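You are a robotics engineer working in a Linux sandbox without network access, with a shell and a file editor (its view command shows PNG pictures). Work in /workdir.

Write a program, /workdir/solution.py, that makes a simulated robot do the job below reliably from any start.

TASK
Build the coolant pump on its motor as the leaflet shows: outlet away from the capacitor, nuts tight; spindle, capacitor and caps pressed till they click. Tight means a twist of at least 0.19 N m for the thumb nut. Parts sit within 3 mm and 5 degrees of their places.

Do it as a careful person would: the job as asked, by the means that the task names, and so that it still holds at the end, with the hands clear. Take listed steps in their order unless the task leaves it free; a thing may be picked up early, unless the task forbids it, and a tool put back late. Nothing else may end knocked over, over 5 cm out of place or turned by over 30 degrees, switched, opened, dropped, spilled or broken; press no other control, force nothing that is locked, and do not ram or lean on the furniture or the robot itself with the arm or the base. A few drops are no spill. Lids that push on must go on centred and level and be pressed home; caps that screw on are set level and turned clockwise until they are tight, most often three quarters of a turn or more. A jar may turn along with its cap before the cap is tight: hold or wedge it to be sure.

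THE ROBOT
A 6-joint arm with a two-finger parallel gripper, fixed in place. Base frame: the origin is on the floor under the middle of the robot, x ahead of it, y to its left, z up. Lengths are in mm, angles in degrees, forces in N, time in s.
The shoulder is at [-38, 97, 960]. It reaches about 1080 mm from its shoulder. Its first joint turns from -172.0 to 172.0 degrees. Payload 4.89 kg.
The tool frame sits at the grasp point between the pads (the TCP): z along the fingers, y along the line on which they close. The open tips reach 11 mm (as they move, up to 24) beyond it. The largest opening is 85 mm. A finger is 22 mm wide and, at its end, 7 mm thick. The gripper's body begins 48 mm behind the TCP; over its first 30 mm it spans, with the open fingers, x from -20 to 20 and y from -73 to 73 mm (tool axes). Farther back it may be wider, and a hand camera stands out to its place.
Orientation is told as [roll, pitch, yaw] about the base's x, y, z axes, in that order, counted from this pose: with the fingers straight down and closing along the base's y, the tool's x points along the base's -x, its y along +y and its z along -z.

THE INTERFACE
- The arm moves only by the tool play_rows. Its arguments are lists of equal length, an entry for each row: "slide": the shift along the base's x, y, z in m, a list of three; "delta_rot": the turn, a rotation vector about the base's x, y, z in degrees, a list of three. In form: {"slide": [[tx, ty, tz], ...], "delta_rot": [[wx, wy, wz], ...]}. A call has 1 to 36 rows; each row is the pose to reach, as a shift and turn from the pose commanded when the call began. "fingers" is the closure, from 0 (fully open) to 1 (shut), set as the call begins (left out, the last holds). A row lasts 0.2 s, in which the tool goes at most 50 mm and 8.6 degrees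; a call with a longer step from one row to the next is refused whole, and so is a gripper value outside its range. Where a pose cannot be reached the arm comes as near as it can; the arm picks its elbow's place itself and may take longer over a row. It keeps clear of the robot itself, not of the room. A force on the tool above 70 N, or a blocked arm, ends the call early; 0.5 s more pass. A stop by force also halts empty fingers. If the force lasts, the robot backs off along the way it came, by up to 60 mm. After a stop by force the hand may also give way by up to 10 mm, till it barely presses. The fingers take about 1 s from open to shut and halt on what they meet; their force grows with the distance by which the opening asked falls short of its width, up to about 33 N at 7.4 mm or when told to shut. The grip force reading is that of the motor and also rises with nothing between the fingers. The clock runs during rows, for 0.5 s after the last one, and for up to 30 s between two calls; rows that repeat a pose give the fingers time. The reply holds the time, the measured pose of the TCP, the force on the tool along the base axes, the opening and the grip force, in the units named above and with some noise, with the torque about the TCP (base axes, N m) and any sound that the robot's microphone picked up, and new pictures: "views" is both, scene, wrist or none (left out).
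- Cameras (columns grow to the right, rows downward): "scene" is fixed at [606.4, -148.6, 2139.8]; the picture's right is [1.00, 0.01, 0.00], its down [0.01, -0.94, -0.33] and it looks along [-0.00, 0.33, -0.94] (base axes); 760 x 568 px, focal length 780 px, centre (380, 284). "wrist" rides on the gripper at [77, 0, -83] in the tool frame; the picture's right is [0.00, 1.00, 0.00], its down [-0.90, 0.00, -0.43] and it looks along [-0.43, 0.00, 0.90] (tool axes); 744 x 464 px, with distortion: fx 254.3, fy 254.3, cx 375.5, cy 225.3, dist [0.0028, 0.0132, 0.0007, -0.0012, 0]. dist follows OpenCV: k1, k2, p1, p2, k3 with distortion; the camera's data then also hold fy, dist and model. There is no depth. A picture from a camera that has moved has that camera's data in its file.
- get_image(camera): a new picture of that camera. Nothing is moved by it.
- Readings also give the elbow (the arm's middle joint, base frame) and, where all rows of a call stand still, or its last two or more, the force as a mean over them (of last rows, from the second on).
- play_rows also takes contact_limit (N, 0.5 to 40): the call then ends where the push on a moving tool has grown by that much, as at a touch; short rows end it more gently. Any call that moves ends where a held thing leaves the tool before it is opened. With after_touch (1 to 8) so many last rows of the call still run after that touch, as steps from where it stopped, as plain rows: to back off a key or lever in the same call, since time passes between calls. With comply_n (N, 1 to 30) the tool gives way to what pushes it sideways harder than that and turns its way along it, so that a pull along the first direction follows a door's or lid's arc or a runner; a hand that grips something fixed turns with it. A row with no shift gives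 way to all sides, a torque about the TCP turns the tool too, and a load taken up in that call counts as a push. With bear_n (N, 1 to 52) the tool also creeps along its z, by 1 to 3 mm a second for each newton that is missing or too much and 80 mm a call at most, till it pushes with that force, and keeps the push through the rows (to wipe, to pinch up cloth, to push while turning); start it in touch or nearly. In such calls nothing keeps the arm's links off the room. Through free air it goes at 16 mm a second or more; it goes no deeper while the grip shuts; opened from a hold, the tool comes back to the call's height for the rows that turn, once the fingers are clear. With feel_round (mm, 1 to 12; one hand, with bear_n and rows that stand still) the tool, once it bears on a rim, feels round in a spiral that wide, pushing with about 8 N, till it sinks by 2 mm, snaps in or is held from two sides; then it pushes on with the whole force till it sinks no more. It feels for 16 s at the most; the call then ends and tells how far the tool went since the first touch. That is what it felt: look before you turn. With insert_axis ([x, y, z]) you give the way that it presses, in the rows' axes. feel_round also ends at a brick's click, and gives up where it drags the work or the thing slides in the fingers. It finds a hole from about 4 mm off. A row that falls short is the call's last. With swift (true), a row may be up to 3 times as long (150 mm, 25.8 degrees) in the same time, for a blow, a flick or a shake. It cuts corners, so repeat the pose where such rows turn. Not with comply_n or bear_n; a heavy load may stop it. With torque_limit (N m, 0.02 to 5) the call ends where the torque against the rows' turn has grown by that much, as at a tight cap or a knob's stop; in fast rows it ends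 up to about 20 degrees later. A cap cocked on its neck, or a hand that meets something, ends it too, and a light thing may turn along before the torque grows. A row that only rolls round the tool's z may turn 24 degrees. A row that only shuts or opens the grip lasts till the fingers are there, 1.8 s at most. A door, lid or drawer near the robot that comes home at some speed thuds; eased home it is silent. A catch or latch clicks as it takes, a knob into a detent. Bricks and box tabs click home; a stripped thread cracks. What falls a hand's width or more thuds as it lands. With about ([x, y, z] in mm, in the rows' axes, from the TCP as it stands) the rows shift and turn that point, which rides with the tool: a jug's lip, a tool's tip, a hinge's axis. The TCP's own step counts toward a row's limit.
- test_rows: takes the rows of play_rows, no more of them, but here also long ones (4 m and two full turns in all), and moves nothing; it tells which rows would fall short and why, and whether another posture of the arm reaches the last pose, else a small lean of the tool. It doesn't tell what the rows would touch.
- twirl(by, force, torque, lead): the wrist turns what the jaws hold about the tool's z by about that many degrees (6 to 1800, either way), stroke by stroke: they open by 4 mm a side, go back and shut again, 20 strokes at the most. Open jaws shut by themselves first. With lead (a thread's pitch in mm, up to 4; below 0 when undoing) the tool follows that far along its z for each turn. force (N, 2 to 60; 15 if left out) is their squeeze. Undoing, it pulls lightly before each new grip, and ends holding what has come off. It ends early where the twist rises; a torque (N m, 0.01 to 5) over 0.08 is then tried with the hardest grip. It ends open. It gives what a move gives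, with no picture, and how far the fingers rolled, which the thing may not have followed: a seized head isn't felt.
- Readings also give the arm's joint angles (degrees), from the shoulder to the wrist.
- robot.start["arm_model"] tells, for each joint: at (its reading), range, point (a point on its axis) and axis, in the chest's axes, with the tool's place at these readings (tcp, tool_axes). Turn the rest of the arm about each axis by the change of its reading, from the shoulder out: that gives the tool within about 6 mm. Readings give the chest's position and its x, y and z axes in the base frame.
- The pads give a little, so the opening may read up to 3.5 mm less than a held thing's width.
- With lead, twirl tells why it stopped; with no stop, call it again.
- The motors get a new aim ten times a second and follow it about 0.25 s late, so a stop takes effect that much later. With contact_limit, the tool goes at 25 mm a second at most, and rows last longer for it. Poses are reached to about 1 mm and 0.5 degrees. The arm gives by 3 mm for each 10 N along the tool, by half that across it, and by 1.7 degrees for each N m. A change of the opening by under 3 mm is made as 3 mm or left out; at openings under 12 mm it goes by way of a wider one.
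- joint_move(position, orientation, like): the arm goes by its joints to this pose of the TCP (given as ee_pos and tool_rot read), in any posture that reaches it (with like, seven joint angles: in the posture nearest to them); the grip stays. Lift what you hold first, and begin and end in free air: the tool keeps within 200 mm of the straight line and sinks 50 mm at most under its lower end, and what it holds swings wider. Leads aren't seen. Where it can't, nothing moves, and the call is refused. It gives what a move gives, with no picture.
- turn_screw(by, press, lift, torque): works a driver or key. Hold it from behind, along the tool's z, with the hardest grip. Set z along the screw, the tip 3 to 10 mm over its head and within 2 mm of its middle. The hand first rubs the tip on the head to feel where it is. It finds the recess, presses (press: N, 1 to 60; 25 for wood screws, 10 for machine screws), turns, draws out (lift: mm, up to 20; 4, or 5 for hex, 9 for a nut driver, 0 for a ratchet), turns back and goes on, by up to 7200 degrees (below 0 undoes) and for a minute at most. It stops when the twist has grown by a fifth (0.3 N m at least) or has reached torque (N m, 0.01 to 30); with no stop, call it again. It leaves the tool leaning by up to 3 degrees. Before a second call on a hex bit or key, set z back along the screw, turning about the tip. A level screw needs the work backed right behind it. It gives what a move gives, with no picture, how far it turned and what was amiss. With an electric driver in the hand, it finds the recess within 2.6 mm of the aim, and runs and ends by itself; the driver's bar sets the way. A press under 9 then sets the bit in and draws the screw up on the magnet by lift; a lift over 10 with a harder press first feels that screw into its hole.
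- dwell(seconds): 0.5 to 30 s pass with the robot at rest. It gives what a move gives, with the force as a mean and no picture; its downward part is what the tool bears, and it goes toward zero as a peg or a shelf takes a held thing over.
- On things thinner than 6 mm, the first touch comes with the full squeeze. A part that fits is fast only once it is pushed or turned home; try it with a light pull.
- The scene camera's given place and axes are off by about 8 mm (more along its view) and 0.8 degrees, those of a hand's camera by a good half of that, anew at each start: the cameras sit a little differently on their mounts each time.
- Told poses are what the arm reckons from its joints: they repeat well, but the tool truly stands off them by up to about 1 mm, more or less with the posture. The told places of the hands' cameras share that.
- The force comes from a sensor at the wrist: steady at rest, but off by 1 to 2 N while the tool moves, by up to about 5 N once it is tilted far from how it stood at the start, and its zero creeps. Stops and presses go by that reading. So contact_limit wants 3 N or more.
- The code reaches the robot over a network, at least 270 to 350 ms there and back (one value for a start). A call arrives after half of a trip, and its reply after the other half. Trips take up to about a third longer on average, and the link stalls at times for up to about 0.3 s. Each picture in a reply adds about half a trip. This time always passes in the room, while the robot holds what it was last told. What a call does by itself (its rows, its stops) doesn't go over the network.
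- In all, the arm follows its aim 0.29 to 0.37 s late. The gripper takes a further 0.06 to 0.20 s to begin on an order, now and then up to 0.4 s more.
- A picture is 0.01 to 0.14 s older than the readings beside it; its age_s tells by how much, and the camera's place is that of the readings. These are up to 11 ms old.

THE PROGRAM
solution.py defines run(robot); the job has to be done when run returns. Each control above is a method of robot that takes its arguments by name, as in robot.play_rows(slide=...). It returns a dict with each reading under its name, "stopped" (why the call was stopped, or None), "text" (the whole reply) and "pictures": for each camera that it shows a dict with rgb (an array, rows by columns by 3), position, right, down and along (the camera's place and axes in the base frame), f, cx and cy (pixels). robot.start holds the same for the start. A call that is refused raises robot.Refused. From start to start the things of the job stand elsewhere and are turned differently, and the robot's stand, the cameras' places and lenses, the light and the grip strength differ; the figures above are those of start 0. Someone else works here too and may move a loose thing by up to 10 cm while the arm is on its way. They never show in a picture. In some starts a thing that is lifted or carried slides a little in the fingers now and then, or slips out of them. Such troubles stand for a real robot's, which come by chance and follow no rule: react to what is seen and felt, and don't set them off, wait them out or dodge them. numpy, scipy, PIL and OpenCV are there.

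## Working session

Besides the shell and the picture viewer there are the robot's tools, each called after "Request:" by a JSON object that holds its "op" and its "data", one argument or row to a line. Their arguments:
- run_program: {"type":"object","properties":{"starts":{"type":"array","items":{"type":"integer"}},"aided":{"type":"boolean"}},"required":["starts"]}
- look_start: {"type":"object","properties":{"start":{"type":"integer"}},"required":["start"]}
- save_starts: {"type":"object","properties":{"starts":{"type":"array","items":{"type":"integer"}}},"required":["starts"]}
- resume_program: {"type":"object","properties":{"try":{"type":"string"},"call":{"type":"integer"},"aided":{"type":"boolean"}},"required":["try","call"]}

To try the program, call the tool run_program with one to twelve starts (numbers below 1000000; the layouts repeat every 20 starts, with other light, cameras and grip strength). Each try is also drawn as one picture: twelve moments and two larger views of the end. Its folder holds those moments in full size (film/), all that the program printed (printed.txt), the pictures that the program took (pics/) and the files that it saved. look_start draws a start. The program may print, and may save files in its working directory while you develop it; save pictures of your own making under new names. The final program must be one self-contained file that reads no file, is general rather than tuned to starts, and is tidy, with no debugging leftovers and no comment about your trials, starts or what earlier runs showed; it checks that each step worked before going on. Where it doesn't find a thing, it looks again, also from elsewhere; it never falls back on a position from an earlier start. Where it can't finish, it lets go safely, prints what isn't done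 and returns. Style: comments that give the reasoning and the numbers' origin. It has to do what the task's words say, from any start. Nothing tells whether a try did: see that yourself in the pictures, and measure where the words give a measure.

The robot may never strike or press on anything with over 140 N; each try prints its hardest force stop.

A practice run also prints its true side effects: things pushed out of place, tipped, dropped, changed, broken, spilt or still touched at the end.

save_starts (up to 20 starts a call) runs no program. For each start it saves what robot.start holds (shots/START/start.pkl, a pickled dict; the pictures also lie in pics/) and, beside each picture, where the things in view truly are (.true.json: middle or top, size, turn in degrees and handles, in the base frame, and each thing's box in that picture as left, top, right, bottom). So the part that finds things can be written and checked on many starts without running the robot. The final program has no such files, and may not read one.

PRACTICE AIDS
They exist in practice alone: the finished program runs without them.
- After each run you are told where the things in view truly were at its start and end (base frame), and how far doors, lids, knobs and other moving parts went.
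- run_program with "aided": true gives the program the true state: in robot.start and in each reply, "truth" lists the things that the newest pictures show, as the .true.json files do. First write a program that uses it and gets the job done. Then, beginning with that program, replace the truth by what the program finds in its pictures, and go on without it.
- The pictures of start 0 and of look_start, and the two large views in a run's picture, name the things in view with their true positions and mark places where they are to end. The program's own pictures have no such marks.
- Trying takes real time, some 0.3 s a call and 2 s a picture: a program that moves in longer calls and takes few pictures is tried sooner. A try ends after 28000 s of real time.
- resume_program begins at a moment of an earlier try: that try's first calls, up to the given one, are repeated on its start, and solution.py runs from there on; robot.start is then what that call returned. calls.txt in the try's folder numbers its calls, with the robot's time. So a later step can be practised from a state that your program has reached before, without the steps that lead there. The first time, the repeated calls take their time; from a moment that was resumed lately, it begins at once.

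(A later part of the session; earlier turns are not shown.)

Request:
{"op": "run_program", "data": {
  "starts": [0,1,4,7,8,9,12,14],
  "aided": true
}}

```text
start 0: the program ran to its end; ended at 2697 s after 655 calls; force stops 0; side effects: none; picture: runs/026_start0/film.png
truly, at the start (base frame, mm): pump motor middle [582.0, 394.0, 816.0], turned -45.0 degrees; magnet can middle [450.0, 734.0, 760.0], turned -134.0 degrees; thrust washer middle [371.0, 475.0, 761.0], turned -38.0 degrees; magnet impeller middle [521.0, 524.0, 758.0], turned -145.0 degrees; thrust washer middle [323.0, 512.0, 761.0], turned -38.0 degrees; casing seal middle [371.0, 646.0, 762.0], turned -38.0 degrees; pump casing middle [927.0, 164.0, 787.0], turned 47.0 degrees; ceramic spindle middle [407.0, 522.0, 782.0], turned -38.0 degrees; thumb nut middle [804.0, 344.0, 752.0], turned -142.0 degrees; thumb nut middle [453.0, 264.0, 747.0], turned -2.0 degrees; thumb nut middle [694.0, 33.0, 747.0], turned -13.0 degrees; thumb nut middle [734.0, 430.0, 747.0], turned 30.0 degrees; port cap middle [818.0, 49.0, 754.0], turned -108.0 degrees; port cap middle [605.0, 236.0, 748.0], turned -39.0 degrees; motor capacitor middle [193.0, 552.0, 752.0], turned -81.0 degrees; parts board middle [369.0, 571.0, 761.0], turned -38.0 degrees
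truly, at the end (base frame, mm): pump motor middle [582.0, 395.0, 816.0], turned -46.0 degrees; pump casing middle [606.0, 370.0, 881.0], turned -46.0 degrees; thumb nut middle [593.0, 332.0, 891.0], turned -9.0 degrees; thumb nut middle [544.0, 383.0, 891.0], turned -2.0 degrees; thumb nut middle [595.0, 432.0, 891.0], turned -8.0 degrees; thumb nut middle [644.0, 382.0, 891.0], turned 1.0 degrees; port cap middle [642.0, 333.0, 913.0], turned -16.0 degrees; port cap middle [594.0, 383.0, 913.0], turned -54.0 degrees; motor capacitor middle [531.0, 447.0, 849.0], turned 175.0 degrees; parts board middle [369.0, 571.0, 761.0], turned -38.0 degrees; leaflet middle [905.0, 504.0, 873.0], turned -33.0 degrees; parts board middle [805.0, 188.0, 748.0], turned -53.0 degrees
step 13 Trouble('the capacitor does not come into its place')
t 2697.3 real 5175 in calls 4953 pics 217

start 1: the program ran to its end; ended at 3955 s after 842 calls; force stops 0; side effects: none; picture: runs/026_start1/film.png
truly, at the start (base frame, mm): pump motor middle [518.0, 434.0, 816.0], turned 54.0 degrees; magnet can middle [129.0, 619.0, 760.0], turned -46.0 degrees; thrust washer middle [258.0, 470.0, 761.0], turned -45.0 degrees; magnet impeller middle [225.0, 370.0, 758.0], turned -87.0 degrees; thrust washer middle [216.0, 513.0, 761.0], turned -45.0 degrees; casing seal middle [279.0, 640.0, 762.0], turned -45.0 degrees; pump casing middle [449.0, 218.0, 781.0], turned 171.0 degrees; ceramic spindle middle [301.0, 513.0, 782.0], turned -45.0 degrees; thumb nut middle [321.0, 378.0, 747.0], turned 81.0 degrees; thumb nut middle [597.0, 144.0, 757.0], turned 88.0 degrees; thumb nut middle [779.0, 348.0, 747.0], turned 36.0 degrees; thumb nut middle [262.0, 316.0,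 747.0], turned -18.0 degrees; port cap middle [688.0, 381.0, 748.0], turned 76.0 degrees; port cap middle [375.0, 351.0, 748.0], turned 177.0 degrees; motor capacitor middle [408.0, 624.0, 752.0], turned -45.0 degrees; parts board middle [642.0, 183.0, 748.0], turned -49.0 degrees
truly, at the end (base frame, mm): pump motor middle [518.0, 433.0, 816.0], turned 53.0 degrees; pump casing middle [518.0, 433.0, 881.0], turned -127.0 degrees; thumb nut middle [521.0, 497.0, 891.0], turned 64.0 degrees; thumb nut middle [479.0, 440.0, 891.0], turned 97.0 degrees; thumb nut middle [536.0, 398.0, 891.0], turned 6.0 degrees; thumb nut middle [578.0, 455.0, 891.0], turned -84.0 degrees; port cap middle [664.0, -68.0, 754.0], turned 90.0 degrees; port cap middle [529.0, 447.0, 913.0], turned 171.0 degrees; motor capacitor middle [408.0, 624.0, 752.0], turned -45.0 degrees; parts board middle [642.0, 183.0, 748.0], turned -49.0 degrees
port cap: the port cap could not be set upright
port cap: the port cap could not be set upright
port cap: the port cap could not be set upright
port cap: the port cap could not be set upright
port cap: the port cap could not be set upright
step 12 Trouble('the port cap could not be set upright')
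t 3955.2 real 3884 in calls 3576 pics 332

start 4: the program ran to its end; ended at 365 s after 98 calls; force stops 0; side effects: none; picture: runs/026_start4/film.png
truly, at the start (base frame, mm): pump motor middle [443.0, 442.0, 816.0], turned 60.0 degrees; magnet can middle [206.0, 433.0, 760.0], turned -154.0 degrees; thrust washer middle [249.0, 488.0, 761.0], turned -49.0 degrees; magnet impeller middle [282.0, 816.0, 758.0], turned -38.0 degrees; thrust washer middle [210.0, 533.0, 761.0], turned -49.0 degrees; casing seal middle [282.0, 656.0, 762.0], turned -49.0 degrees; pump casing middle [758.0, 258.0, 784.0], turned 98.0 degrees; ceramic spindle middle [294.0, 527.0, 782.0], turned -49.0 degrees; thumb nut middle [369.0, 316.0, 747.0], turned -12.0 degrees; thumb nut middle [361.0, 246.0, 747.0], turned 151.0 degrees; thumb nut middle [530.0, 58.0, 747.0], turned 7.0 degrees; thumb nut middle [411.0, 168.0, 747.0], turned 40.0 degrees; port cap middle [557.0, 344.0, 748.0], turned -94.0 degrees; port cap middle [424.0, 228.0, 748.0], turned -143.0 degrees; motor capacitor middle [368.0, 702.0, 752.0], turned 83.0 degrees; parts board middle [267.0, 582.0, 761.0], turned -49.0 degrees
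truly, at the end (base frame, mm): pump motor middle [443.0, 442.0, 816.0], turned 60.0 degrees; magnet can middle [451.0, 457.0, 834.0], turned 176.0 degrees; thrust washer middle [451.0, 456.0, 829.0], turned -71.0 degrees; magnet impeller middle [282.0, 816.0, 758.0], turned -38.0 degrees; thrust washer middle [452.0, 456.0, 832.0], turned -67.0 degrees; casing seal middle [282.0, 656.0, 762.0], turned -49.0 degrees; pump casing middle [758.0, 258.0, 784.0], turned 98.0 degrees; ceramic spindle middle [451.0, 457.0, 847.0], turned -44.0 degrees; thumb nut middle [361.0, 246.0, 747.0], turned 151.0 degrees; thumb nut middle [530.0, 58.0, 747.0], turned 7.0 degrees; thumb nut middle [411.0, 168.0, 747.0], turned 40.0 degrees; port cap middle [557.0, 344.0, 748.0], turned -94.0 degrees; port cap middle [424.0, 228.0, 748.0], turned -143.0 degrees; motor capacitor middle [368.0, 702.0, 752.0], turned 83.0 degrees; leaflet middle [614.0, 680.0, 873.0], turned -34.0 degrees; parts board middle [267.0, 582.0, 761.0], turned -49.0 degrees
step 2 RuntimeError('not in place')
t 364.3 real 354 in calls 224 pics 53

start 7: the program ran to its end; ended at 2452 s after 524 calls; force stops 0; side effects: mp capacitor is still touched; picture: runs/026_start7/film.png
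truly, at the start (base frame, mm): pump motor middle [524.0, 559.0, 816.0], turned -46.0 degrees; magnet can middle [222.0, 686.0, 770.0], turned 123.0 degrees; thrust washer middle [327.0, 609.0, 761.0], turned -49.0 degrees; magnet impeller middle [647.0, 617.0, 758.0], turned -18.0 degrees; thrust washer middle [287.0, 654.0, 761.0], turned -49.0 degrees; casing seal middle [360.0, 777.0, 762.0], turned -49.0 degrees; pump casing middle [722.0, 464.0, 787.0], turned -127.0 degrees; ceramic spindle middle [372.0, 648.0, 782.0], turned -49.0 degrees; thumb nut middle [869.0, 264.0, 747.0], turned 108.0 degrees; thumb nut middle [385.0, 529.0, 747.0], turned 136.0 degrees; thumb nut middle [690.0, 316.0, 757.0], turned 82.0 degrees; thumb nut middle [364.0, 442.0, 747.0], turned -42.0 degrees; port cap middle [440.0, 382.0, 748.0], turned -86.0 degrees; port cap middle [520.0, 361.0, 748.0], turned 48.0 degrees; motor capacitor middle [193.0, 763.0, 752.0], turned -166.0 degrees
truly, at the end (base frame, mm): pump motor middle [524.0, 559.0, 816.0], turned -46.0 degrees; pump casing middle [549.0, 534.0, 881.0], turned -46.0 degrees; thumb nut middle [537.0, 596.0, 891.0], turned 32.0 degrees; thumb nut middle [586.0, 545.0, 891.0], turned 107.0 degrees; thumb nut middle [536.0, 496.0, 891.0], turned 103.0 degrees; thumb nut middle [486.0, 547.0, 891.0], turned -43.0 degrees; port cap middle [585.0, 496.0, 913.0], turned -87.0 degrees; port cap middle [537.0, 547.0, 913.0], turned 63.0 degrees; motor capacitor middle [478.0, 608.0, 863.0], turned 178.0 degrees; parts board middle [344.0, 703.0, 761.0], turned -49.0 degrees; leaflet middle [772.0, 738.0, 873.0], turned -47.0 degrees; parts board middle [751.0, 348.0, 748.0], turned -29.0 degrees
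capacitor: the capacitor does not go in
capacitor: the capacitor does not go in
capacitor: the capacitor does not go in
capacitor: the capacitor does not go in
step 13 Trouble('the capacitor does not go in')
t 2451.5 real 4081 in calls 3861 pics 188

start 8: the program ran to its end; ended at 2504 s after 478 calls; force stops 0; side effects: none; picture: runs/026_start8/film.png
truly, at the start (base frame, mm): pump motor middle [560.0, 452.0, 816.0], turned 47.0 degrees; magnet can middle [311.0, 376.0, 760.0], turned -78.0 degrees; thrust washer middle [354.0, 487.0, 761.0], turned -42.0 degrees; magnet impeller middle [215.0, 545.0, 758.0], turned -93.0 degrees; thrust washer middle [310.0, 528.0, 761.0], turned -42.0 degrees; casing seal middle [368.0, 658.0, 762.0], turned -42.0 degrees; pump casing middle [807.0, 55.0, 783.0], turned -125.0 degrees; ceramic spindle middle [395.0, 532.0, 782.0], turned -42.0 degrees; thumb nut middle [654.0, 362.0, 747.0], turned 34.0 degrees; thumb nut middle [527.0, 279.0, 747.0], turned -30.0 degrees; thumb nut middle [806.0, 396.0, 747.0], turned 161.0 degrees; thumb nut middle [765.0, 180.0, 757.0], turned 85.0 degrees; port cap middle [700.0, -4.0, 754.0], turned 36.0 degrees; port cap middle [389.0, 275.0, 748.0], turned 110.0 degrees; motor capacitor middle [531.0, 591.0, 752.0], turned -57.0 degrees
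truly, at the end (base frame, mm): pump motor middle [560.0, 452.0, 816.0], turned 47.0 degrees; pump casing middle [584.0, 477.0, 881.0], turned 47.0 degrees; thumb nut middle [571.0, 515.0, 891.0], turned -102.0 degrees; thumb nut middle [574.0, 414.0, 891.0], turned -27.0 degrees; thumb nut middle [622.0, 466.0, 891.0], turned 39.0 degrees; thumb nut middle [522.0, 463.0, 891.0], turned 85.0 degrees; port cap middle [620.0, 516.0, 913.0], turned 161.0 degrees; port cap middle [572.0, 465.0, 913.0], turned 112.0 degrees; motor capacitor middle [95.0, 580.0, 769.0], turned -15.0 degrees; parts board middle [710.0, 156.0, 748.0], turned -48.0 degrees
capacitor: there is no clear way for the arm
capacitor: there is no clear way for the arm
capacitor: there is no clear way for the arm
capacitor: there is no clear way for the arm
step 13 Trouble('there is no clear way for the arm')
t 2503.8 real 3078 in calls 2734 pics 244

start 9: the program ran to its end; ended at 1036 s after 206 calls; force stops 0; side effects: none; picture: runs/026_start9/film.png
truly, at the start (base frame, mm): pump motor middle [532.0, 573.0, 816.0], turned 44.0 degrees; magnet can middle [479.0, 706.0, 763.0], turned -52.0 degrees; thrust washer middle [303.0, 563.0, 761.0], turned -40.0 degrees; magnet impeller middle [212.0, 698.0, 768.0], turned -121.0 degrees; thrust washer middle [257.0, 602.0, 761.0], turned -40.0 degrees; casing seal middle [311.0, 734.0, 762.0], turned -40.0 degrees; pump casing middle [734.0, 396.0, 787.0], turned -53.0 degrees; ceramic spindle middle [342.0, 608.0, 782.0], turned -40.0 degrees; thumb nut middle [495.0, 381.0, 747.0], turned -17.0 degrees; thumb nut middle [847.0, 309.0, 757.0], turned 78.0 degrees; thumb nut middle [707.0, 284.0, 757.0], turned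 -174.0 degrees; thumb nut middle [398.0, 510.0, 747.0], turned 172.0 degrees; port cap middle [722.0, 157.0, 753.0], turned 165.0 degrees; port cap middle [517.0, 318.0, 748.0], turned 84.0 degrees; motor capacitor middle [272.0, 829.0, 752.0], turned 31.0 degrees
truly, at the end (base frame, mm): pump motor middle [532.0, 573.0, 816.0], turned 44.0 degrees; pump casing middle [734.0, 396.0, 787.0], turned -53.0 degrees; thumb nut middle [495.0, 381.0, 747.0], turned -17.0 degrees; thumb nut middle [847.0, 309.0, 757.0], turned 78.0 degrees; thumb nut middle [707.0, 284.0, 757.0], turned -174.0 degrees; thumb nut middle [398.0, 510.0, 747.0], turned 172.0 degrees; port cap middle [722.0, 157.0, 753.0], turned 165.0 degrees; port cap middle [517.0, 318.0, 748.0], turned 84.0 degrees; parts board middle [737.0, 320.0, 748.0], turned -42.0 degrees; leaflet middle [709.0, 714.0, 873.0], turned -43.0 degrees
impeller: there is no clear way for the arm
impeller: there is no clear way for the arm
impeller: there is no clear way for the arm
impeller: there is no clear way for the arm
step 3 Trouble('there is no clear way for the arm')
t 1035.8 real 871 in calls 546 pics 136

start 12: the program ran to its end; ended at 37 s after 11 calls; force stops 0; side effects: none; picture: runs/026_start12/film.png
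truly, at the start (base frame, mm): pump motor middle [481.0, 295.0, 816.0], turned -48.0 degrees; magnet can middle [180.0, 544.0, 770.0], turned 125.0 degrees; thrust washer middle [247.0, 419.0, 761.0], turned -65.0 degrees; magnet impeller middle [544.0, 431.0, 758.0], turned 18.0 degrees; thrust washer middle [222.0, 474.0, 761.0], turned -65.0 degrees; casing seal middle [326.0, 571.0, 762.0], turned -65.0 degrees; pump casing middle [785.0, 183.0, 787.0], turned 39.0 degrees; ceramic spindle middle [302.0, 444.0, 782.0], turned -65.0 degrees; thumb nut middle [616.0, 378.0, 747.0], turned -116.0 degrees; thumb nut middle [711.0, 57.0, 757.0], turned -116.0 degrees; thumb nut middle [624.0, 243.0, 757.0], turned -97.0 degrees; thumb nut middle [781.0, 21.0, 747.0], turned -94.0 degrees; port cap middle [606.0, 62.0, 758.0], turned 109.0 degrees; port cap middle [550.0, 89.0, 758.0], turned 166.0 degrees; motor capacitor middle [214.0, 697.0, 753.0], turned 103.0 degrees; parts board middle [290.0, 505.0, 761.0], turned -65.0 degrees
truly, at the end (base frame, mm): pump motor middle [481.0, 295.0, 816.0], turned -48.0 degrees; magnet can middle [180.0, 544.0, 770.0], turned 125.0 degrees; thrust washer middle [247.0, 419.0, 761.0], turned -65.0 degrees; magnet impeller middle [544.0, 431.0, 758.0], turned 18.0 degrees; thrust washer middle [222.0, 474.0, 761.0], turned -65.0 degrees; casing seal middle [326.0, 571.0, 762.0], turned -65.0 degrees; pump casing middle [785.0, 183.0, 787.0], turned 39.0 degrees; ceramic spindle middle [302.0, 444.0, 782.0], turned -65.0 degrees; thumb nut middle [616.0, 378.0, 747.0], turned -116.0 degrees; thumb nut middle [711.0, 57.0, 757.0], turned -116.0 degrees; thumb nut middle [624.0, 243.0, 757.0], turned -97.0 degrees; thumb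 nut middle [781.0, 21.0, 747.0], turned -94.0 degrees; port cap middle [606.0, 62.0, 758.0], turned 109.0 degrees; port cap middle [550.0, 89.0, 758.0], turned 166.0 degrees; motor capacitor middle [214.0, 697.0, 753.0], turned 103.0 degrees; parts board middle [290.0, 505.0, 761.0], turned -65.0 degrees
step 0 Refused('row 14 steps farther than a row can; nothing moved')
t 35.8 real 23 in calls 21 pics 10

start 14: the program ran to its end; ended at 916 s after 250 calls; force stops 0; side effects: none; picture: runs/026_start14/film.png
truly, at the start (base frame, mm): pump motor middle [396.0, 348.0, 816.0], turned -179.0 degrees; magnet can middle [118.0, 382.0, 760.0], turned -3.0 degrees; thrust washer middle [168.0, 424.0, 761.0], turned -41.0 degrees; magnet impeller middle [298.0, 619.0, 758.0], turned -30.0 degrees; thrust washer middle [123.0, 463.0, 761.0], turned -41.0 degrees; casing seal middle [177.0, 595.0, 762.0], turned -41.0 degrees; pump casing middle [681.0, 137.0, 787.0], turned -157.0 degrees; ceramic spindle middle [207.0, 469.0, 782.0], turned -41.0 degrees; thumb nut middle [506.0, 44.0, 747.0], turned -90.0 degrees; thumb nut middle [298.0, 221.0, 747.0], turned 80.0 degrees; thumb nut middle [578.0, 10.0, 751.0], turned -74.0 degrees; thumb nut middle [413.0, 129.0, 747.0], turned 82.0 degrees; port cap middle [511.0, 245.0, 754.0], turned 119.0 degrees; port cap middle [645.0, 338.0, 753.0], turned -125.0 degrees; motor capacitor middle [58.0, 569.0, 758.0], turned 139.0 degrees; parts board middle [614.0, 174.0, 748.0], turned -52.0 degrees
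truly, at the end (base frame, mm): pump motor middle [396.0, 348.0, 816.0], turned -179.0 degrees; pump casing middle [361.0, 347.0, 881.0], turned -179.0 degrees; thumb nut middle [506.0, 44.0, 747.0], turned -90.0 degrees; thumb nut middle [378.0, 169.0, 747.0], turned 83.0 degrees; thumb nut middle [578.0, 10.0, 751.0], turned -74.0 degrees; thumb nut middle [413.0, 129.0, 747.0], turned 82.0 degrees; port cap middle [511.0, 245.0, 754.0], turned 119.0 degrees; port cap middle [645.0, 338.0, 753.0], turned -125.0 degrees; motor capacitor middle [58.0, 569.0, 758.0], turned 139.0 degrees; parts board middle [614.0, 174.0, 748.0], turned -52.0 degrees; parts board middle [172.0, 520.0, 761.0], turned -41.0 degrees
casing: the part slipped out of the fingers
casing: the part slipped out of the fingers
thumb nut: the thumb nut has been moved
step 7 Trouble('there is no clear way for the arm')
t 915.9 real 926 in calls 702 pics 134
```

```bash
cd /workdir && ls && wc -l src/*.py dev/*.py && nproc
```

```text
__pycache__
all_truth.txt
build.py
core.py
dev
pics
runs
shots
solution.py
src
start0
t0.py
t1.py
v
     9 src/a_head.py
   188 src/b_geom.py
   129 src/c_shapes.py
   303 src/d_vision.py
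   280 src/e_bench.py
   208 src/f_arm.py
   168 src/g_scout.py
   209 src/h_handler.py
   253 src/i_job.py
    48 dev/ba.py
    27 dev/close_test.py
     3 dev/d_job.py
    25 dev/d_survey.py
    16 dev/d_x.py
    53 dev/exp.py
    93 dev/job.py
    39 dev/plan_test.py
    15 dev/rec.py
    11 dev/show.py
    51 dev/survey_test.py
     9 dev/t0.py
    48 dev/tools.py
  2185 total
2
```

```bash
cd /workdir && cat src/a_head.py src/b_geom.py src/c_shapes.py
```

```text
import functools
import itertools

import cv2
import numpy as np
from scipy import ndimage
from scipy.spatial.transform import Rotation


# ---------------------------------------------------------------------------
# Poses (4 x 4 matrices, mm) and solids
# ---------------------------------------------------------------------------

X, Y, Z = np.eye(3)


def unit(v):
    v = np.asarray(v, float)
    return v / np.maximum(np.linalg.norm(v, axis=-1, keepdims=True), 1e-12)


def norm(v):
    return float(np.linalg.norm(v))


def pose(rotation, place):
    T = np.eye(4)
    T[:3, :3], T[:3, 3] = rotation, place
    return T


def shift(x=0.0, y=0.0, z=0.0):
    return pose(np.eye(3), (x, y, z))


def turn(vector):
    """Turn about the origin by a rotation vector in degrees."""
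    return pose(cv2.Rodrigues(np.radians(np.array(vector, float)))[0], 0)


def inverse(T):
    return pose(T[:3, :3].T, -T[:3, :3].T @ T[:3, 3])


def apply(T, points):
    return np.asarray(points, float) @ T[:3, :3].T + T[:3, 3]


def turn_between(A, B):
    """Rotation vector (degrees, outer frame) that turns pose A into pose B."""
    return Rotation.from_matrix(B[:3, :3] @ A[:3, :3].T).as_rotvec(degrees=True)


def angle(a, b):
    return float(np.degrees(np.arccos(np.clip(unit(a) @ unit(b), -1, 1))))


def heading(v):
    return float(np.degrees(np.arctan2(v[1], v[0])))


def level(degrees):
    """The level unit vector of that heading."""
    return np.array([np.cos(np.radians(degrees)), np.sin(np.radians(degrees)), 0.0])


def wrap(degrees):
    return (degrees + 180.0) % 360.0 - 180.0


def lean(T):
    """Angle between a part's axis and the vertical."""
    return angle(T[:3, 2], Z)


def swing(a, b):
    """The shortest turn that takes direction a to direction b."""
    return turn(unit(np.cross(a, b)) * angle(a, b))


def along(axis, place):
    """A pose at that place whose z is the given axis."""
    z = unit(axis)
    x = unit(np.cross(Y if abs(z[1]) < 0.9 else X, z))
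    return pose(np.c_[x, np.cross(z, x), z], place)


def moved(T, vector):
    return shift(*vector) @ T


def blend(A, B, k):
    """The pose at fraction k of the straight way from A to B."""
    return pose(turn(k * turn_between(A, B))[:3, :3] @ A[:3, :3], A[:3, 3] + k * (B[:3, 3] - A[:3, 3]))


class Ring:
    """A cylinder along z, hollow if it has a bore. drawn says which of its edges show in a picture:
    T and B the outer rim at top and bottom, t and b the bore's, S the sides."""

    def __init__(self, radius, z0, z1, bore=0.0, at=(0.0, 0.0), drawn="TBSt"):
        self.radius, self.z0, self.z1, self.bore, self.drawn = radius, z0, z1, bore, drawn
        self.at = np.array(at, float)

    def shifted(self, x, y, z):
        return Ring(self.radius, self.z0 + z, self.z1 + z, self.bore, self.at + (x, y), self.drawn)

    def distance(self, P):
        r = np.hypot(P[:, 0] - self.at[0], P[:, 1] - self.at[1])
        dr = np.maximum(r - self.radius, self.bore - r) if self.bore else r - self.radius
        dz = np.maximum(self.z0 - P[:, 2], P[:, 2] - self.z1)
        return np.hypot(np.maximum(dr, 0), np.maximum(dz, 0)) + np.minimum(np.maximum(dr, dz), 0)

    def hides(self, P, eye, skin=0.15):
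        """Which lines from the points to the eye pass through it? The skin spares its own edges."""
        d, o = eye - P, P[:, :2] - self.at
        dz = np.where(np.abs(d[:, 2]) < 1e-9, 1e-9, d[:, 2])
        ta, tb = (self.z0 + skin - P[:, 2]) / dz, (self.z1 - skin - P[:, 2]) / dz
        t0, t1 = np.maximum(np.minimum(ta, tb), 0), np.minimum(np.maximum(ta, tb), 1)
        a, b, c = (d[:, :2] ** 2).sum(1) + 1e-9, (o * d[:, :2]).sum(1), (o ** 2).sum(1)
        nearest, first, last = (a * t * t + 2 * b * t + c for t in (np.clip(-b / a, t0, t1), t0, t1))
        inside = np.maximum(first, last) < (self.bore + skin) ** 2
        return (t0 < t1) & (nearest < (self.radius - skin) ** 2) & ~inside

    def circle(self, radius, z, count):
        a = (np.arange(count) + 0.5) * 2 * np.pi / count
        c, s = np.cos(a), np.sin(a)
        return np.c_[self.at[0] + radius * c, self.at[1] + radius * s, np.full(count, z)], np.c_[-s, c, 0 * a]

    def edges(self, eye, pitch):
        """Points on its edges as seen from the eye, with their tangents."""
        rims = {"T": (self.radius, self.z1), "B": (self.radius, self.z0),
                "t": (self.bore, self.z1), "b": (self.bore, self.z0)}
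        out = [self.circle(r, z, max(12, int(2 * np.pi * r / pitch)))
               for key, (r, z) in rims.items() if key in self.drawn and r]
        e = eye[:2] - self.at
        if "S" in self.drawn and norm(e) > self.radius * 1.2:
            count = max(1, int((self.z1 - self.z0) / pitch))
            z = self.z0 + (np.arange(count) + 0.5) / count * (self.z1 - self.z0)
            for side in (-1, 1):
                a = np.arctan2(e[1], e[0]) + side * np.arccos(self.radius / norm(e))
                xy = self.at + self.radius * np.array([np.cos(a), np.sin(a)])
                out.append((np.c_[np.tile(xy, (count, 1)), z], np.tile(Z, (count, 1))))
        return out

    def corners(self):
        return np.vstack([self.circle(self.radius, z, 20)[0] for z in (self.z0, self.z1)])


class Box:
    """A box along the axes. If drawn, the four edges of its top show in a picture."""

    def __init__(self, low, high, drawn=False):
        self.low, self.high, self.drawn = np.minimum(low, high) * 1.0, np.maximum(low, high) * 1.0, drawn

    def shifted(self, x, y, z):
        return Box(self.low + (x, y, z), self.high + (x, y, z), self.drawn)

    def distance(self, P):
        d = np.maximum(self.low - P, P - self.high)
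        return np.linalg.norm(np.maximum(d, 0), axis=1) + np.minimum(d.max(1), 0)

    def hides(self, P, eye, skin=0.15):
        d = eye - P
        d = np.where(np.abs(d) < 1e-9, 1e-9, d)
        ta, tb = (self.low + skin - P) / d, (self.high - skin - P) / d
        return np.maximum(np.minimum(ta, tb).max(1), 0) < np.minimum(np.maximum(ta, tb).min(1), 1)

    def edges(self, eye, pitch):
        top = self.corners()[[1, 3, 7, 5]]
        out = []
        for a, b in zip(top, np.roll(top, 1, 0)) if self.drawn else ():
            count = max(1, int(norm(b - a) / pitch / 2))
            out.append((a + np.outer((np.arange(count) + 0.5) / count, b - a), np.tile(unit(b - a), (count, 1))))
        return out

    def corners(self):
        return np.array(list(itertools.product(*zip(self.low, self.high))))

    def skin(self, pitch):
        """Points all over its faces."""
        axes = [np.linspace(a, b, int(np.ceil((b - a) / pitch)) + 1) for a, b in zip(self.low, self.high)]
        P = np.stack(np.meshgrid(*axes), -1).reshape(-1, 3)
        return P[self.distance(P) > -1e-6]


def distance_to(solids, T, P):
    """Distance of each point from the solids, which stand at pose T."""
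    local = apply(inverse(T), P)
    return np.min([s.distance(local) for s in solids], 0)


def hidden_by(solids, T, P, eye):
    local, eye = apply(inverse(T), P), apply(inverse(T), eye)
    return np.any([s.hides(local, eye) for s in solids], 0)


# ---------------------------------------------------------------------------
# The shapes of things, measured from close pictures (mm; origin at the middle of the foot, z up)
# ---------------------------------------------------------------------------

BENCH = 740.0        # nominal height of the bench; the motor's pictures refine it
BOARD = 10.0         # thickness of the two parts boards
FLANGE = 104.0       # the motor's flange, over the bench
STUD_TOP = 153.0
STUDS = [(35.36 * a, 35.36 * b) for a, b in ((1, 1), (-1, -1), (1, -1), (-1, 1))]   # crosswise, on a 100 mm circle
SOCKET_X = -86.0     # the capacitor's socket, from the motor's axis; the outlet is to point the other way
SOCKET_TOP = 93.0
OUTLET_X = 70.0      # the casing's outlet, from its axis
LUG_TOP = 40.0
PORT_TOP = 73.0


MAT, GREY, DARK, YELLOW, RED = range(5)      # classes of colour


class Shape:
    """A kind of thing. A part is taken by the width grip, between the two heights of one of its bands; from straight
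    above, the fingertips go down to the height tips. A ring that is pinched by its wall has that wall at offset."""

    def __init__(self, name, solids, colour=None, grip=0.0, bands=(), tips=0.0, offset=0.0, is_round=True):
        self.name, self.solids, self.colour, self.is_round = name, solids, colour, is_round
        self.grip, self.bands, self.tips, self.offset = grip, bands, tips, offset
        self.hull = np.vstack([s.corners() for s in solids])
        self.height = self.hull[:, 2].max()
        self.middle = np.array([0, 0, self.height / 2])
        self.radius = np.linalg.norm(self.hull - self.middle, axis=1).max()
        self.pitch = float(np.clip(self.radius / 14, 1.0, 6.0))      # spacing of the points along its edges


CAN = Shape("magnet can", [Ring(17.7, 0, 30, 16, drawn="BS"), Ring(16, 0, 2, drawn=""), Ring(29, 30, 36, 15.9),
                           Ring(25.2, 36, 39.8, 22.1, drawn="Tt"), Ring(9.2, 2, 7.5, 4.8, drawn="Tt")],
            YELLOW, grip=58, bands=[(30, 36)], tips=31.0)
SPINDLE = Shape("spindle", [Ring(3, 0, 6, drawn=""), Ring(5.5, 6, 9, drawn="T"), Ring(3, 9, 56.5, drawn="TS")],
                GREY, grip=6, bands=[(46, 56)], tips=42.0)
WASHER = Shape("thrust washer", [Ring(9, 0, 3, 3.8)], RED, grip=18, bands=[(0, 3)], tips=-0.5)
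IMPELLER = Shape("impeller", [Ring(14.5, 0, 27, 3, drawn="BSb"), Ring(21.1, 27, 29, 3, drawn="B"),
                              Ring(8.6, 29, 36.3, 3, drawn="Tt")], GREY, grip=42, bands=[(27, 33)], tips=26.5)
SEAL = Shape("seal", [Ring(29, 1.2, 2.3, 25.4, drawn="Tt")], RED, grip=5.6, bands=[(0, 3.5)], tips=-1.5, offset=26.3)
CASING = Shape("casing", [Ring(37, 0, 38), Ring(10.3, 38, 73, drawn="TS"), Box((0, -8, 12), (OUTLET_X, 8, 28)),
                          Ring(10.3, 12.5, 73, at=(OUTLET_X, 0))] + [Ring(9.4, 0, LUG_TOP, 3.35, at) for at in STUDS],
               DARK, grip=20.6, bands=[(52, 73)], tips=46.0, is_round=False)
NUT = Shape("thumb nut", [Ring(12.5, 5.3, 15, 2.85), Ring(6.7, 0, 5.3, 2.85, drawn="BSb")],
            YELLOW, grip=25, bands=[(5.3, 15)], tips=6.0)
CAP = Shape("port cap", [Ring(14, 0, 13.5, 11, drawn="BSb"), Ring(14, 13.5, 15.7, drawn="TS")],
            YELLOW, grip=28, bands=[(0, 15.7)], tips=3.0)
# The black band lies nearer to the capacitor's top, as the leaflet draws it.
CAPACITOR = Shape("capacitor", [Ring(12.4, 0.6, 28.3, drawn="BS"), Ring(12.4, 28.3, 40, drawn="TBS"),
                                Ring(12.4, 40, 57.2, drawn="TS")], GREY, grip=25, tips=36.0,
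                  bands=[(32, 52), (18, 38), (3, 20)])

MOTOR = Shape("motor", [Ring(60, 94, FLANGE, 20.2, drawn="TBt"), Ring(41, 8, 93.5, 18.8, drawn="t"),
                        Box((-105, -74.7, 0), (75, 74.7, 8), True), Box((-110, -22, 40), (-40, 22, 76.2), True),
                        Ring(17.5, 76.2, SOCKET_TOP, 13.9, (SOCKET_X, 0), "Tt")]
              + [Ring(2.8, FLANGE, STUD_TOP, at=at, drawn="S") for at in STUDS], is_round=False)

# The board with the small parts: two cups, the seal's bridge, a pin and three posts.
WASHER_POSTS, SPINDLE_POST, SEAL_BRIDGE = [(60, -75), (0, -75)], (60, -15), (-45, 60)
KIT_BOARD = Shape("parts board", [Box((-100, -110, 0), (100, 110, BOARD), True), Ring(22, BOARD, 42, 18.5, (50, 60)),
                                  Ring(16.5, BOARD, 20, 13.3, (-65, -50)), Ring(2.5, BOARD, 20, at=(-5, -10), drawn=""),
                                  Box((-82, 52, BOARD), (-8, 68, 20), True), Ring(11.5, 20, 24, at=SEAL_BRIDGE, drawn="T")]
                  + [Ring(6.5, BOARD, 19.5, at=at, drawn="") for at in WASHER_POSTS + [SPINDLE_POST]], is_round=False)
STOCK = ([(WASHER, (*at, 19.7)) for at in WASHER_POSTS]
         + [(SPINDLE, (*SPINDLE_POST, 13.8)), (SEAL, (*SEAL_BRIDGE, 20))])
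BARE_BOARD = Shape("second board", [Box((-110, -120, 0), (110, 120, BOARD), True)]
                   + [Ring(3, BOARD, 17, at=at, drawn="") for at in ((-75, -85), (-20, -85), (-75, -30), (-20, -30))],
                   is_round=False)
# The leaflet is an A3 sheet that leans back by 28 degrees; steps of 30 mm stand for the slope.
LEAFLET = Shape("leaflet", [Box((-225, z * np.tan(np.radians(28)), z), (225, 195, z + 30)) for z in range(0, 270, 30)]
                + [Box((-212, -0.5, -1), (212, 0.5, 0.5), True)],
                is_round=False)


PALM = Box((-20, -73, -110), (20, 73, -48))


def fingertip(width):
    """How far the tips reach beyond the TCP: the fingers swing on 57.5 mm links, from 11 mm when open to 24."""
    return 11.0 + np.sqrt(57.5 ** 2 - (width / 2 - 5.5) ** 2) - 44.0


def fingers(width):
    """Pad, back and knuckle of both fingers, in the tool frame."""
    tip, w = fingertip(width), width / 2
    return [box for s in (-1, 1) for box in (Box((-11, s * w, tip - 38), (11, s * (w + 7.5), tip)),
                                             Box((-8, s * w, tip - 38), (8, s * (w + 14), tip - 7)),
                                             Box((-19, s * w, tip - 64), (19, s * (w + 34), tip - 37)))]


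@functools.lru_cache(maxsize=None)
def hand_points(width):
    """Points over the hand, and the room to leave round each: none at the pads, more on the rougher outline."""
    side = 64 + width / 8
    body = [Box((-20, -side, -110), (20, side, -48)),
            Box((62, -16, -135), (99, 16, -76)),          # the camera with its bracket
            Box((-57, -19, -125), (-30, 19, -88))]        # the box across from it
    boxes = zip(fingers(width) + body, (3.5, 6, 7) * 2 + (8,) * 3, (0, 1, 3) * 2 + (4,) * 3)
    points = [(box.skin(pitch), room) for box, pitch, room in boxes]
    return np.vstack([p for p, _ in points]), np.concatenate([np.full(len(p), room) for p, room in points])


class Thing:
    """A shape at a pose. doubt (mm) is how far off that pose may be, and is kept clear round it."""

    def __init__(self, shape, T, doubt=0.0):
        self.shape, self.pose, self.doubt = shape, T, doubt
        self.share = self.evidence = 0.0        # how well it fitted the pictures
        self.stock = None                       # its entry in STOCK, if it stands there

    @property
    def middle(self):
        return apply(self.pose, self.shape.middle)

    def distance(self, P):
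        return distance_to(self.shape.solids, self.pose, P) - self.doubt

    def hides(self, P, eye):
        return hidden_by(self.shape.solids, self.pose, P, eye)

    def may_hide(self, centre, radius, eye):
        """A quick test by bounding balls: can it be in the way to anything in that ball?"""
        way = eye - centre
        nearest = centre + way * np.clip((self.middle - centre) @ way / (way @ way), 0, 1)
        return norm(nearest - self.middle) < self.shape.radius + radius
```

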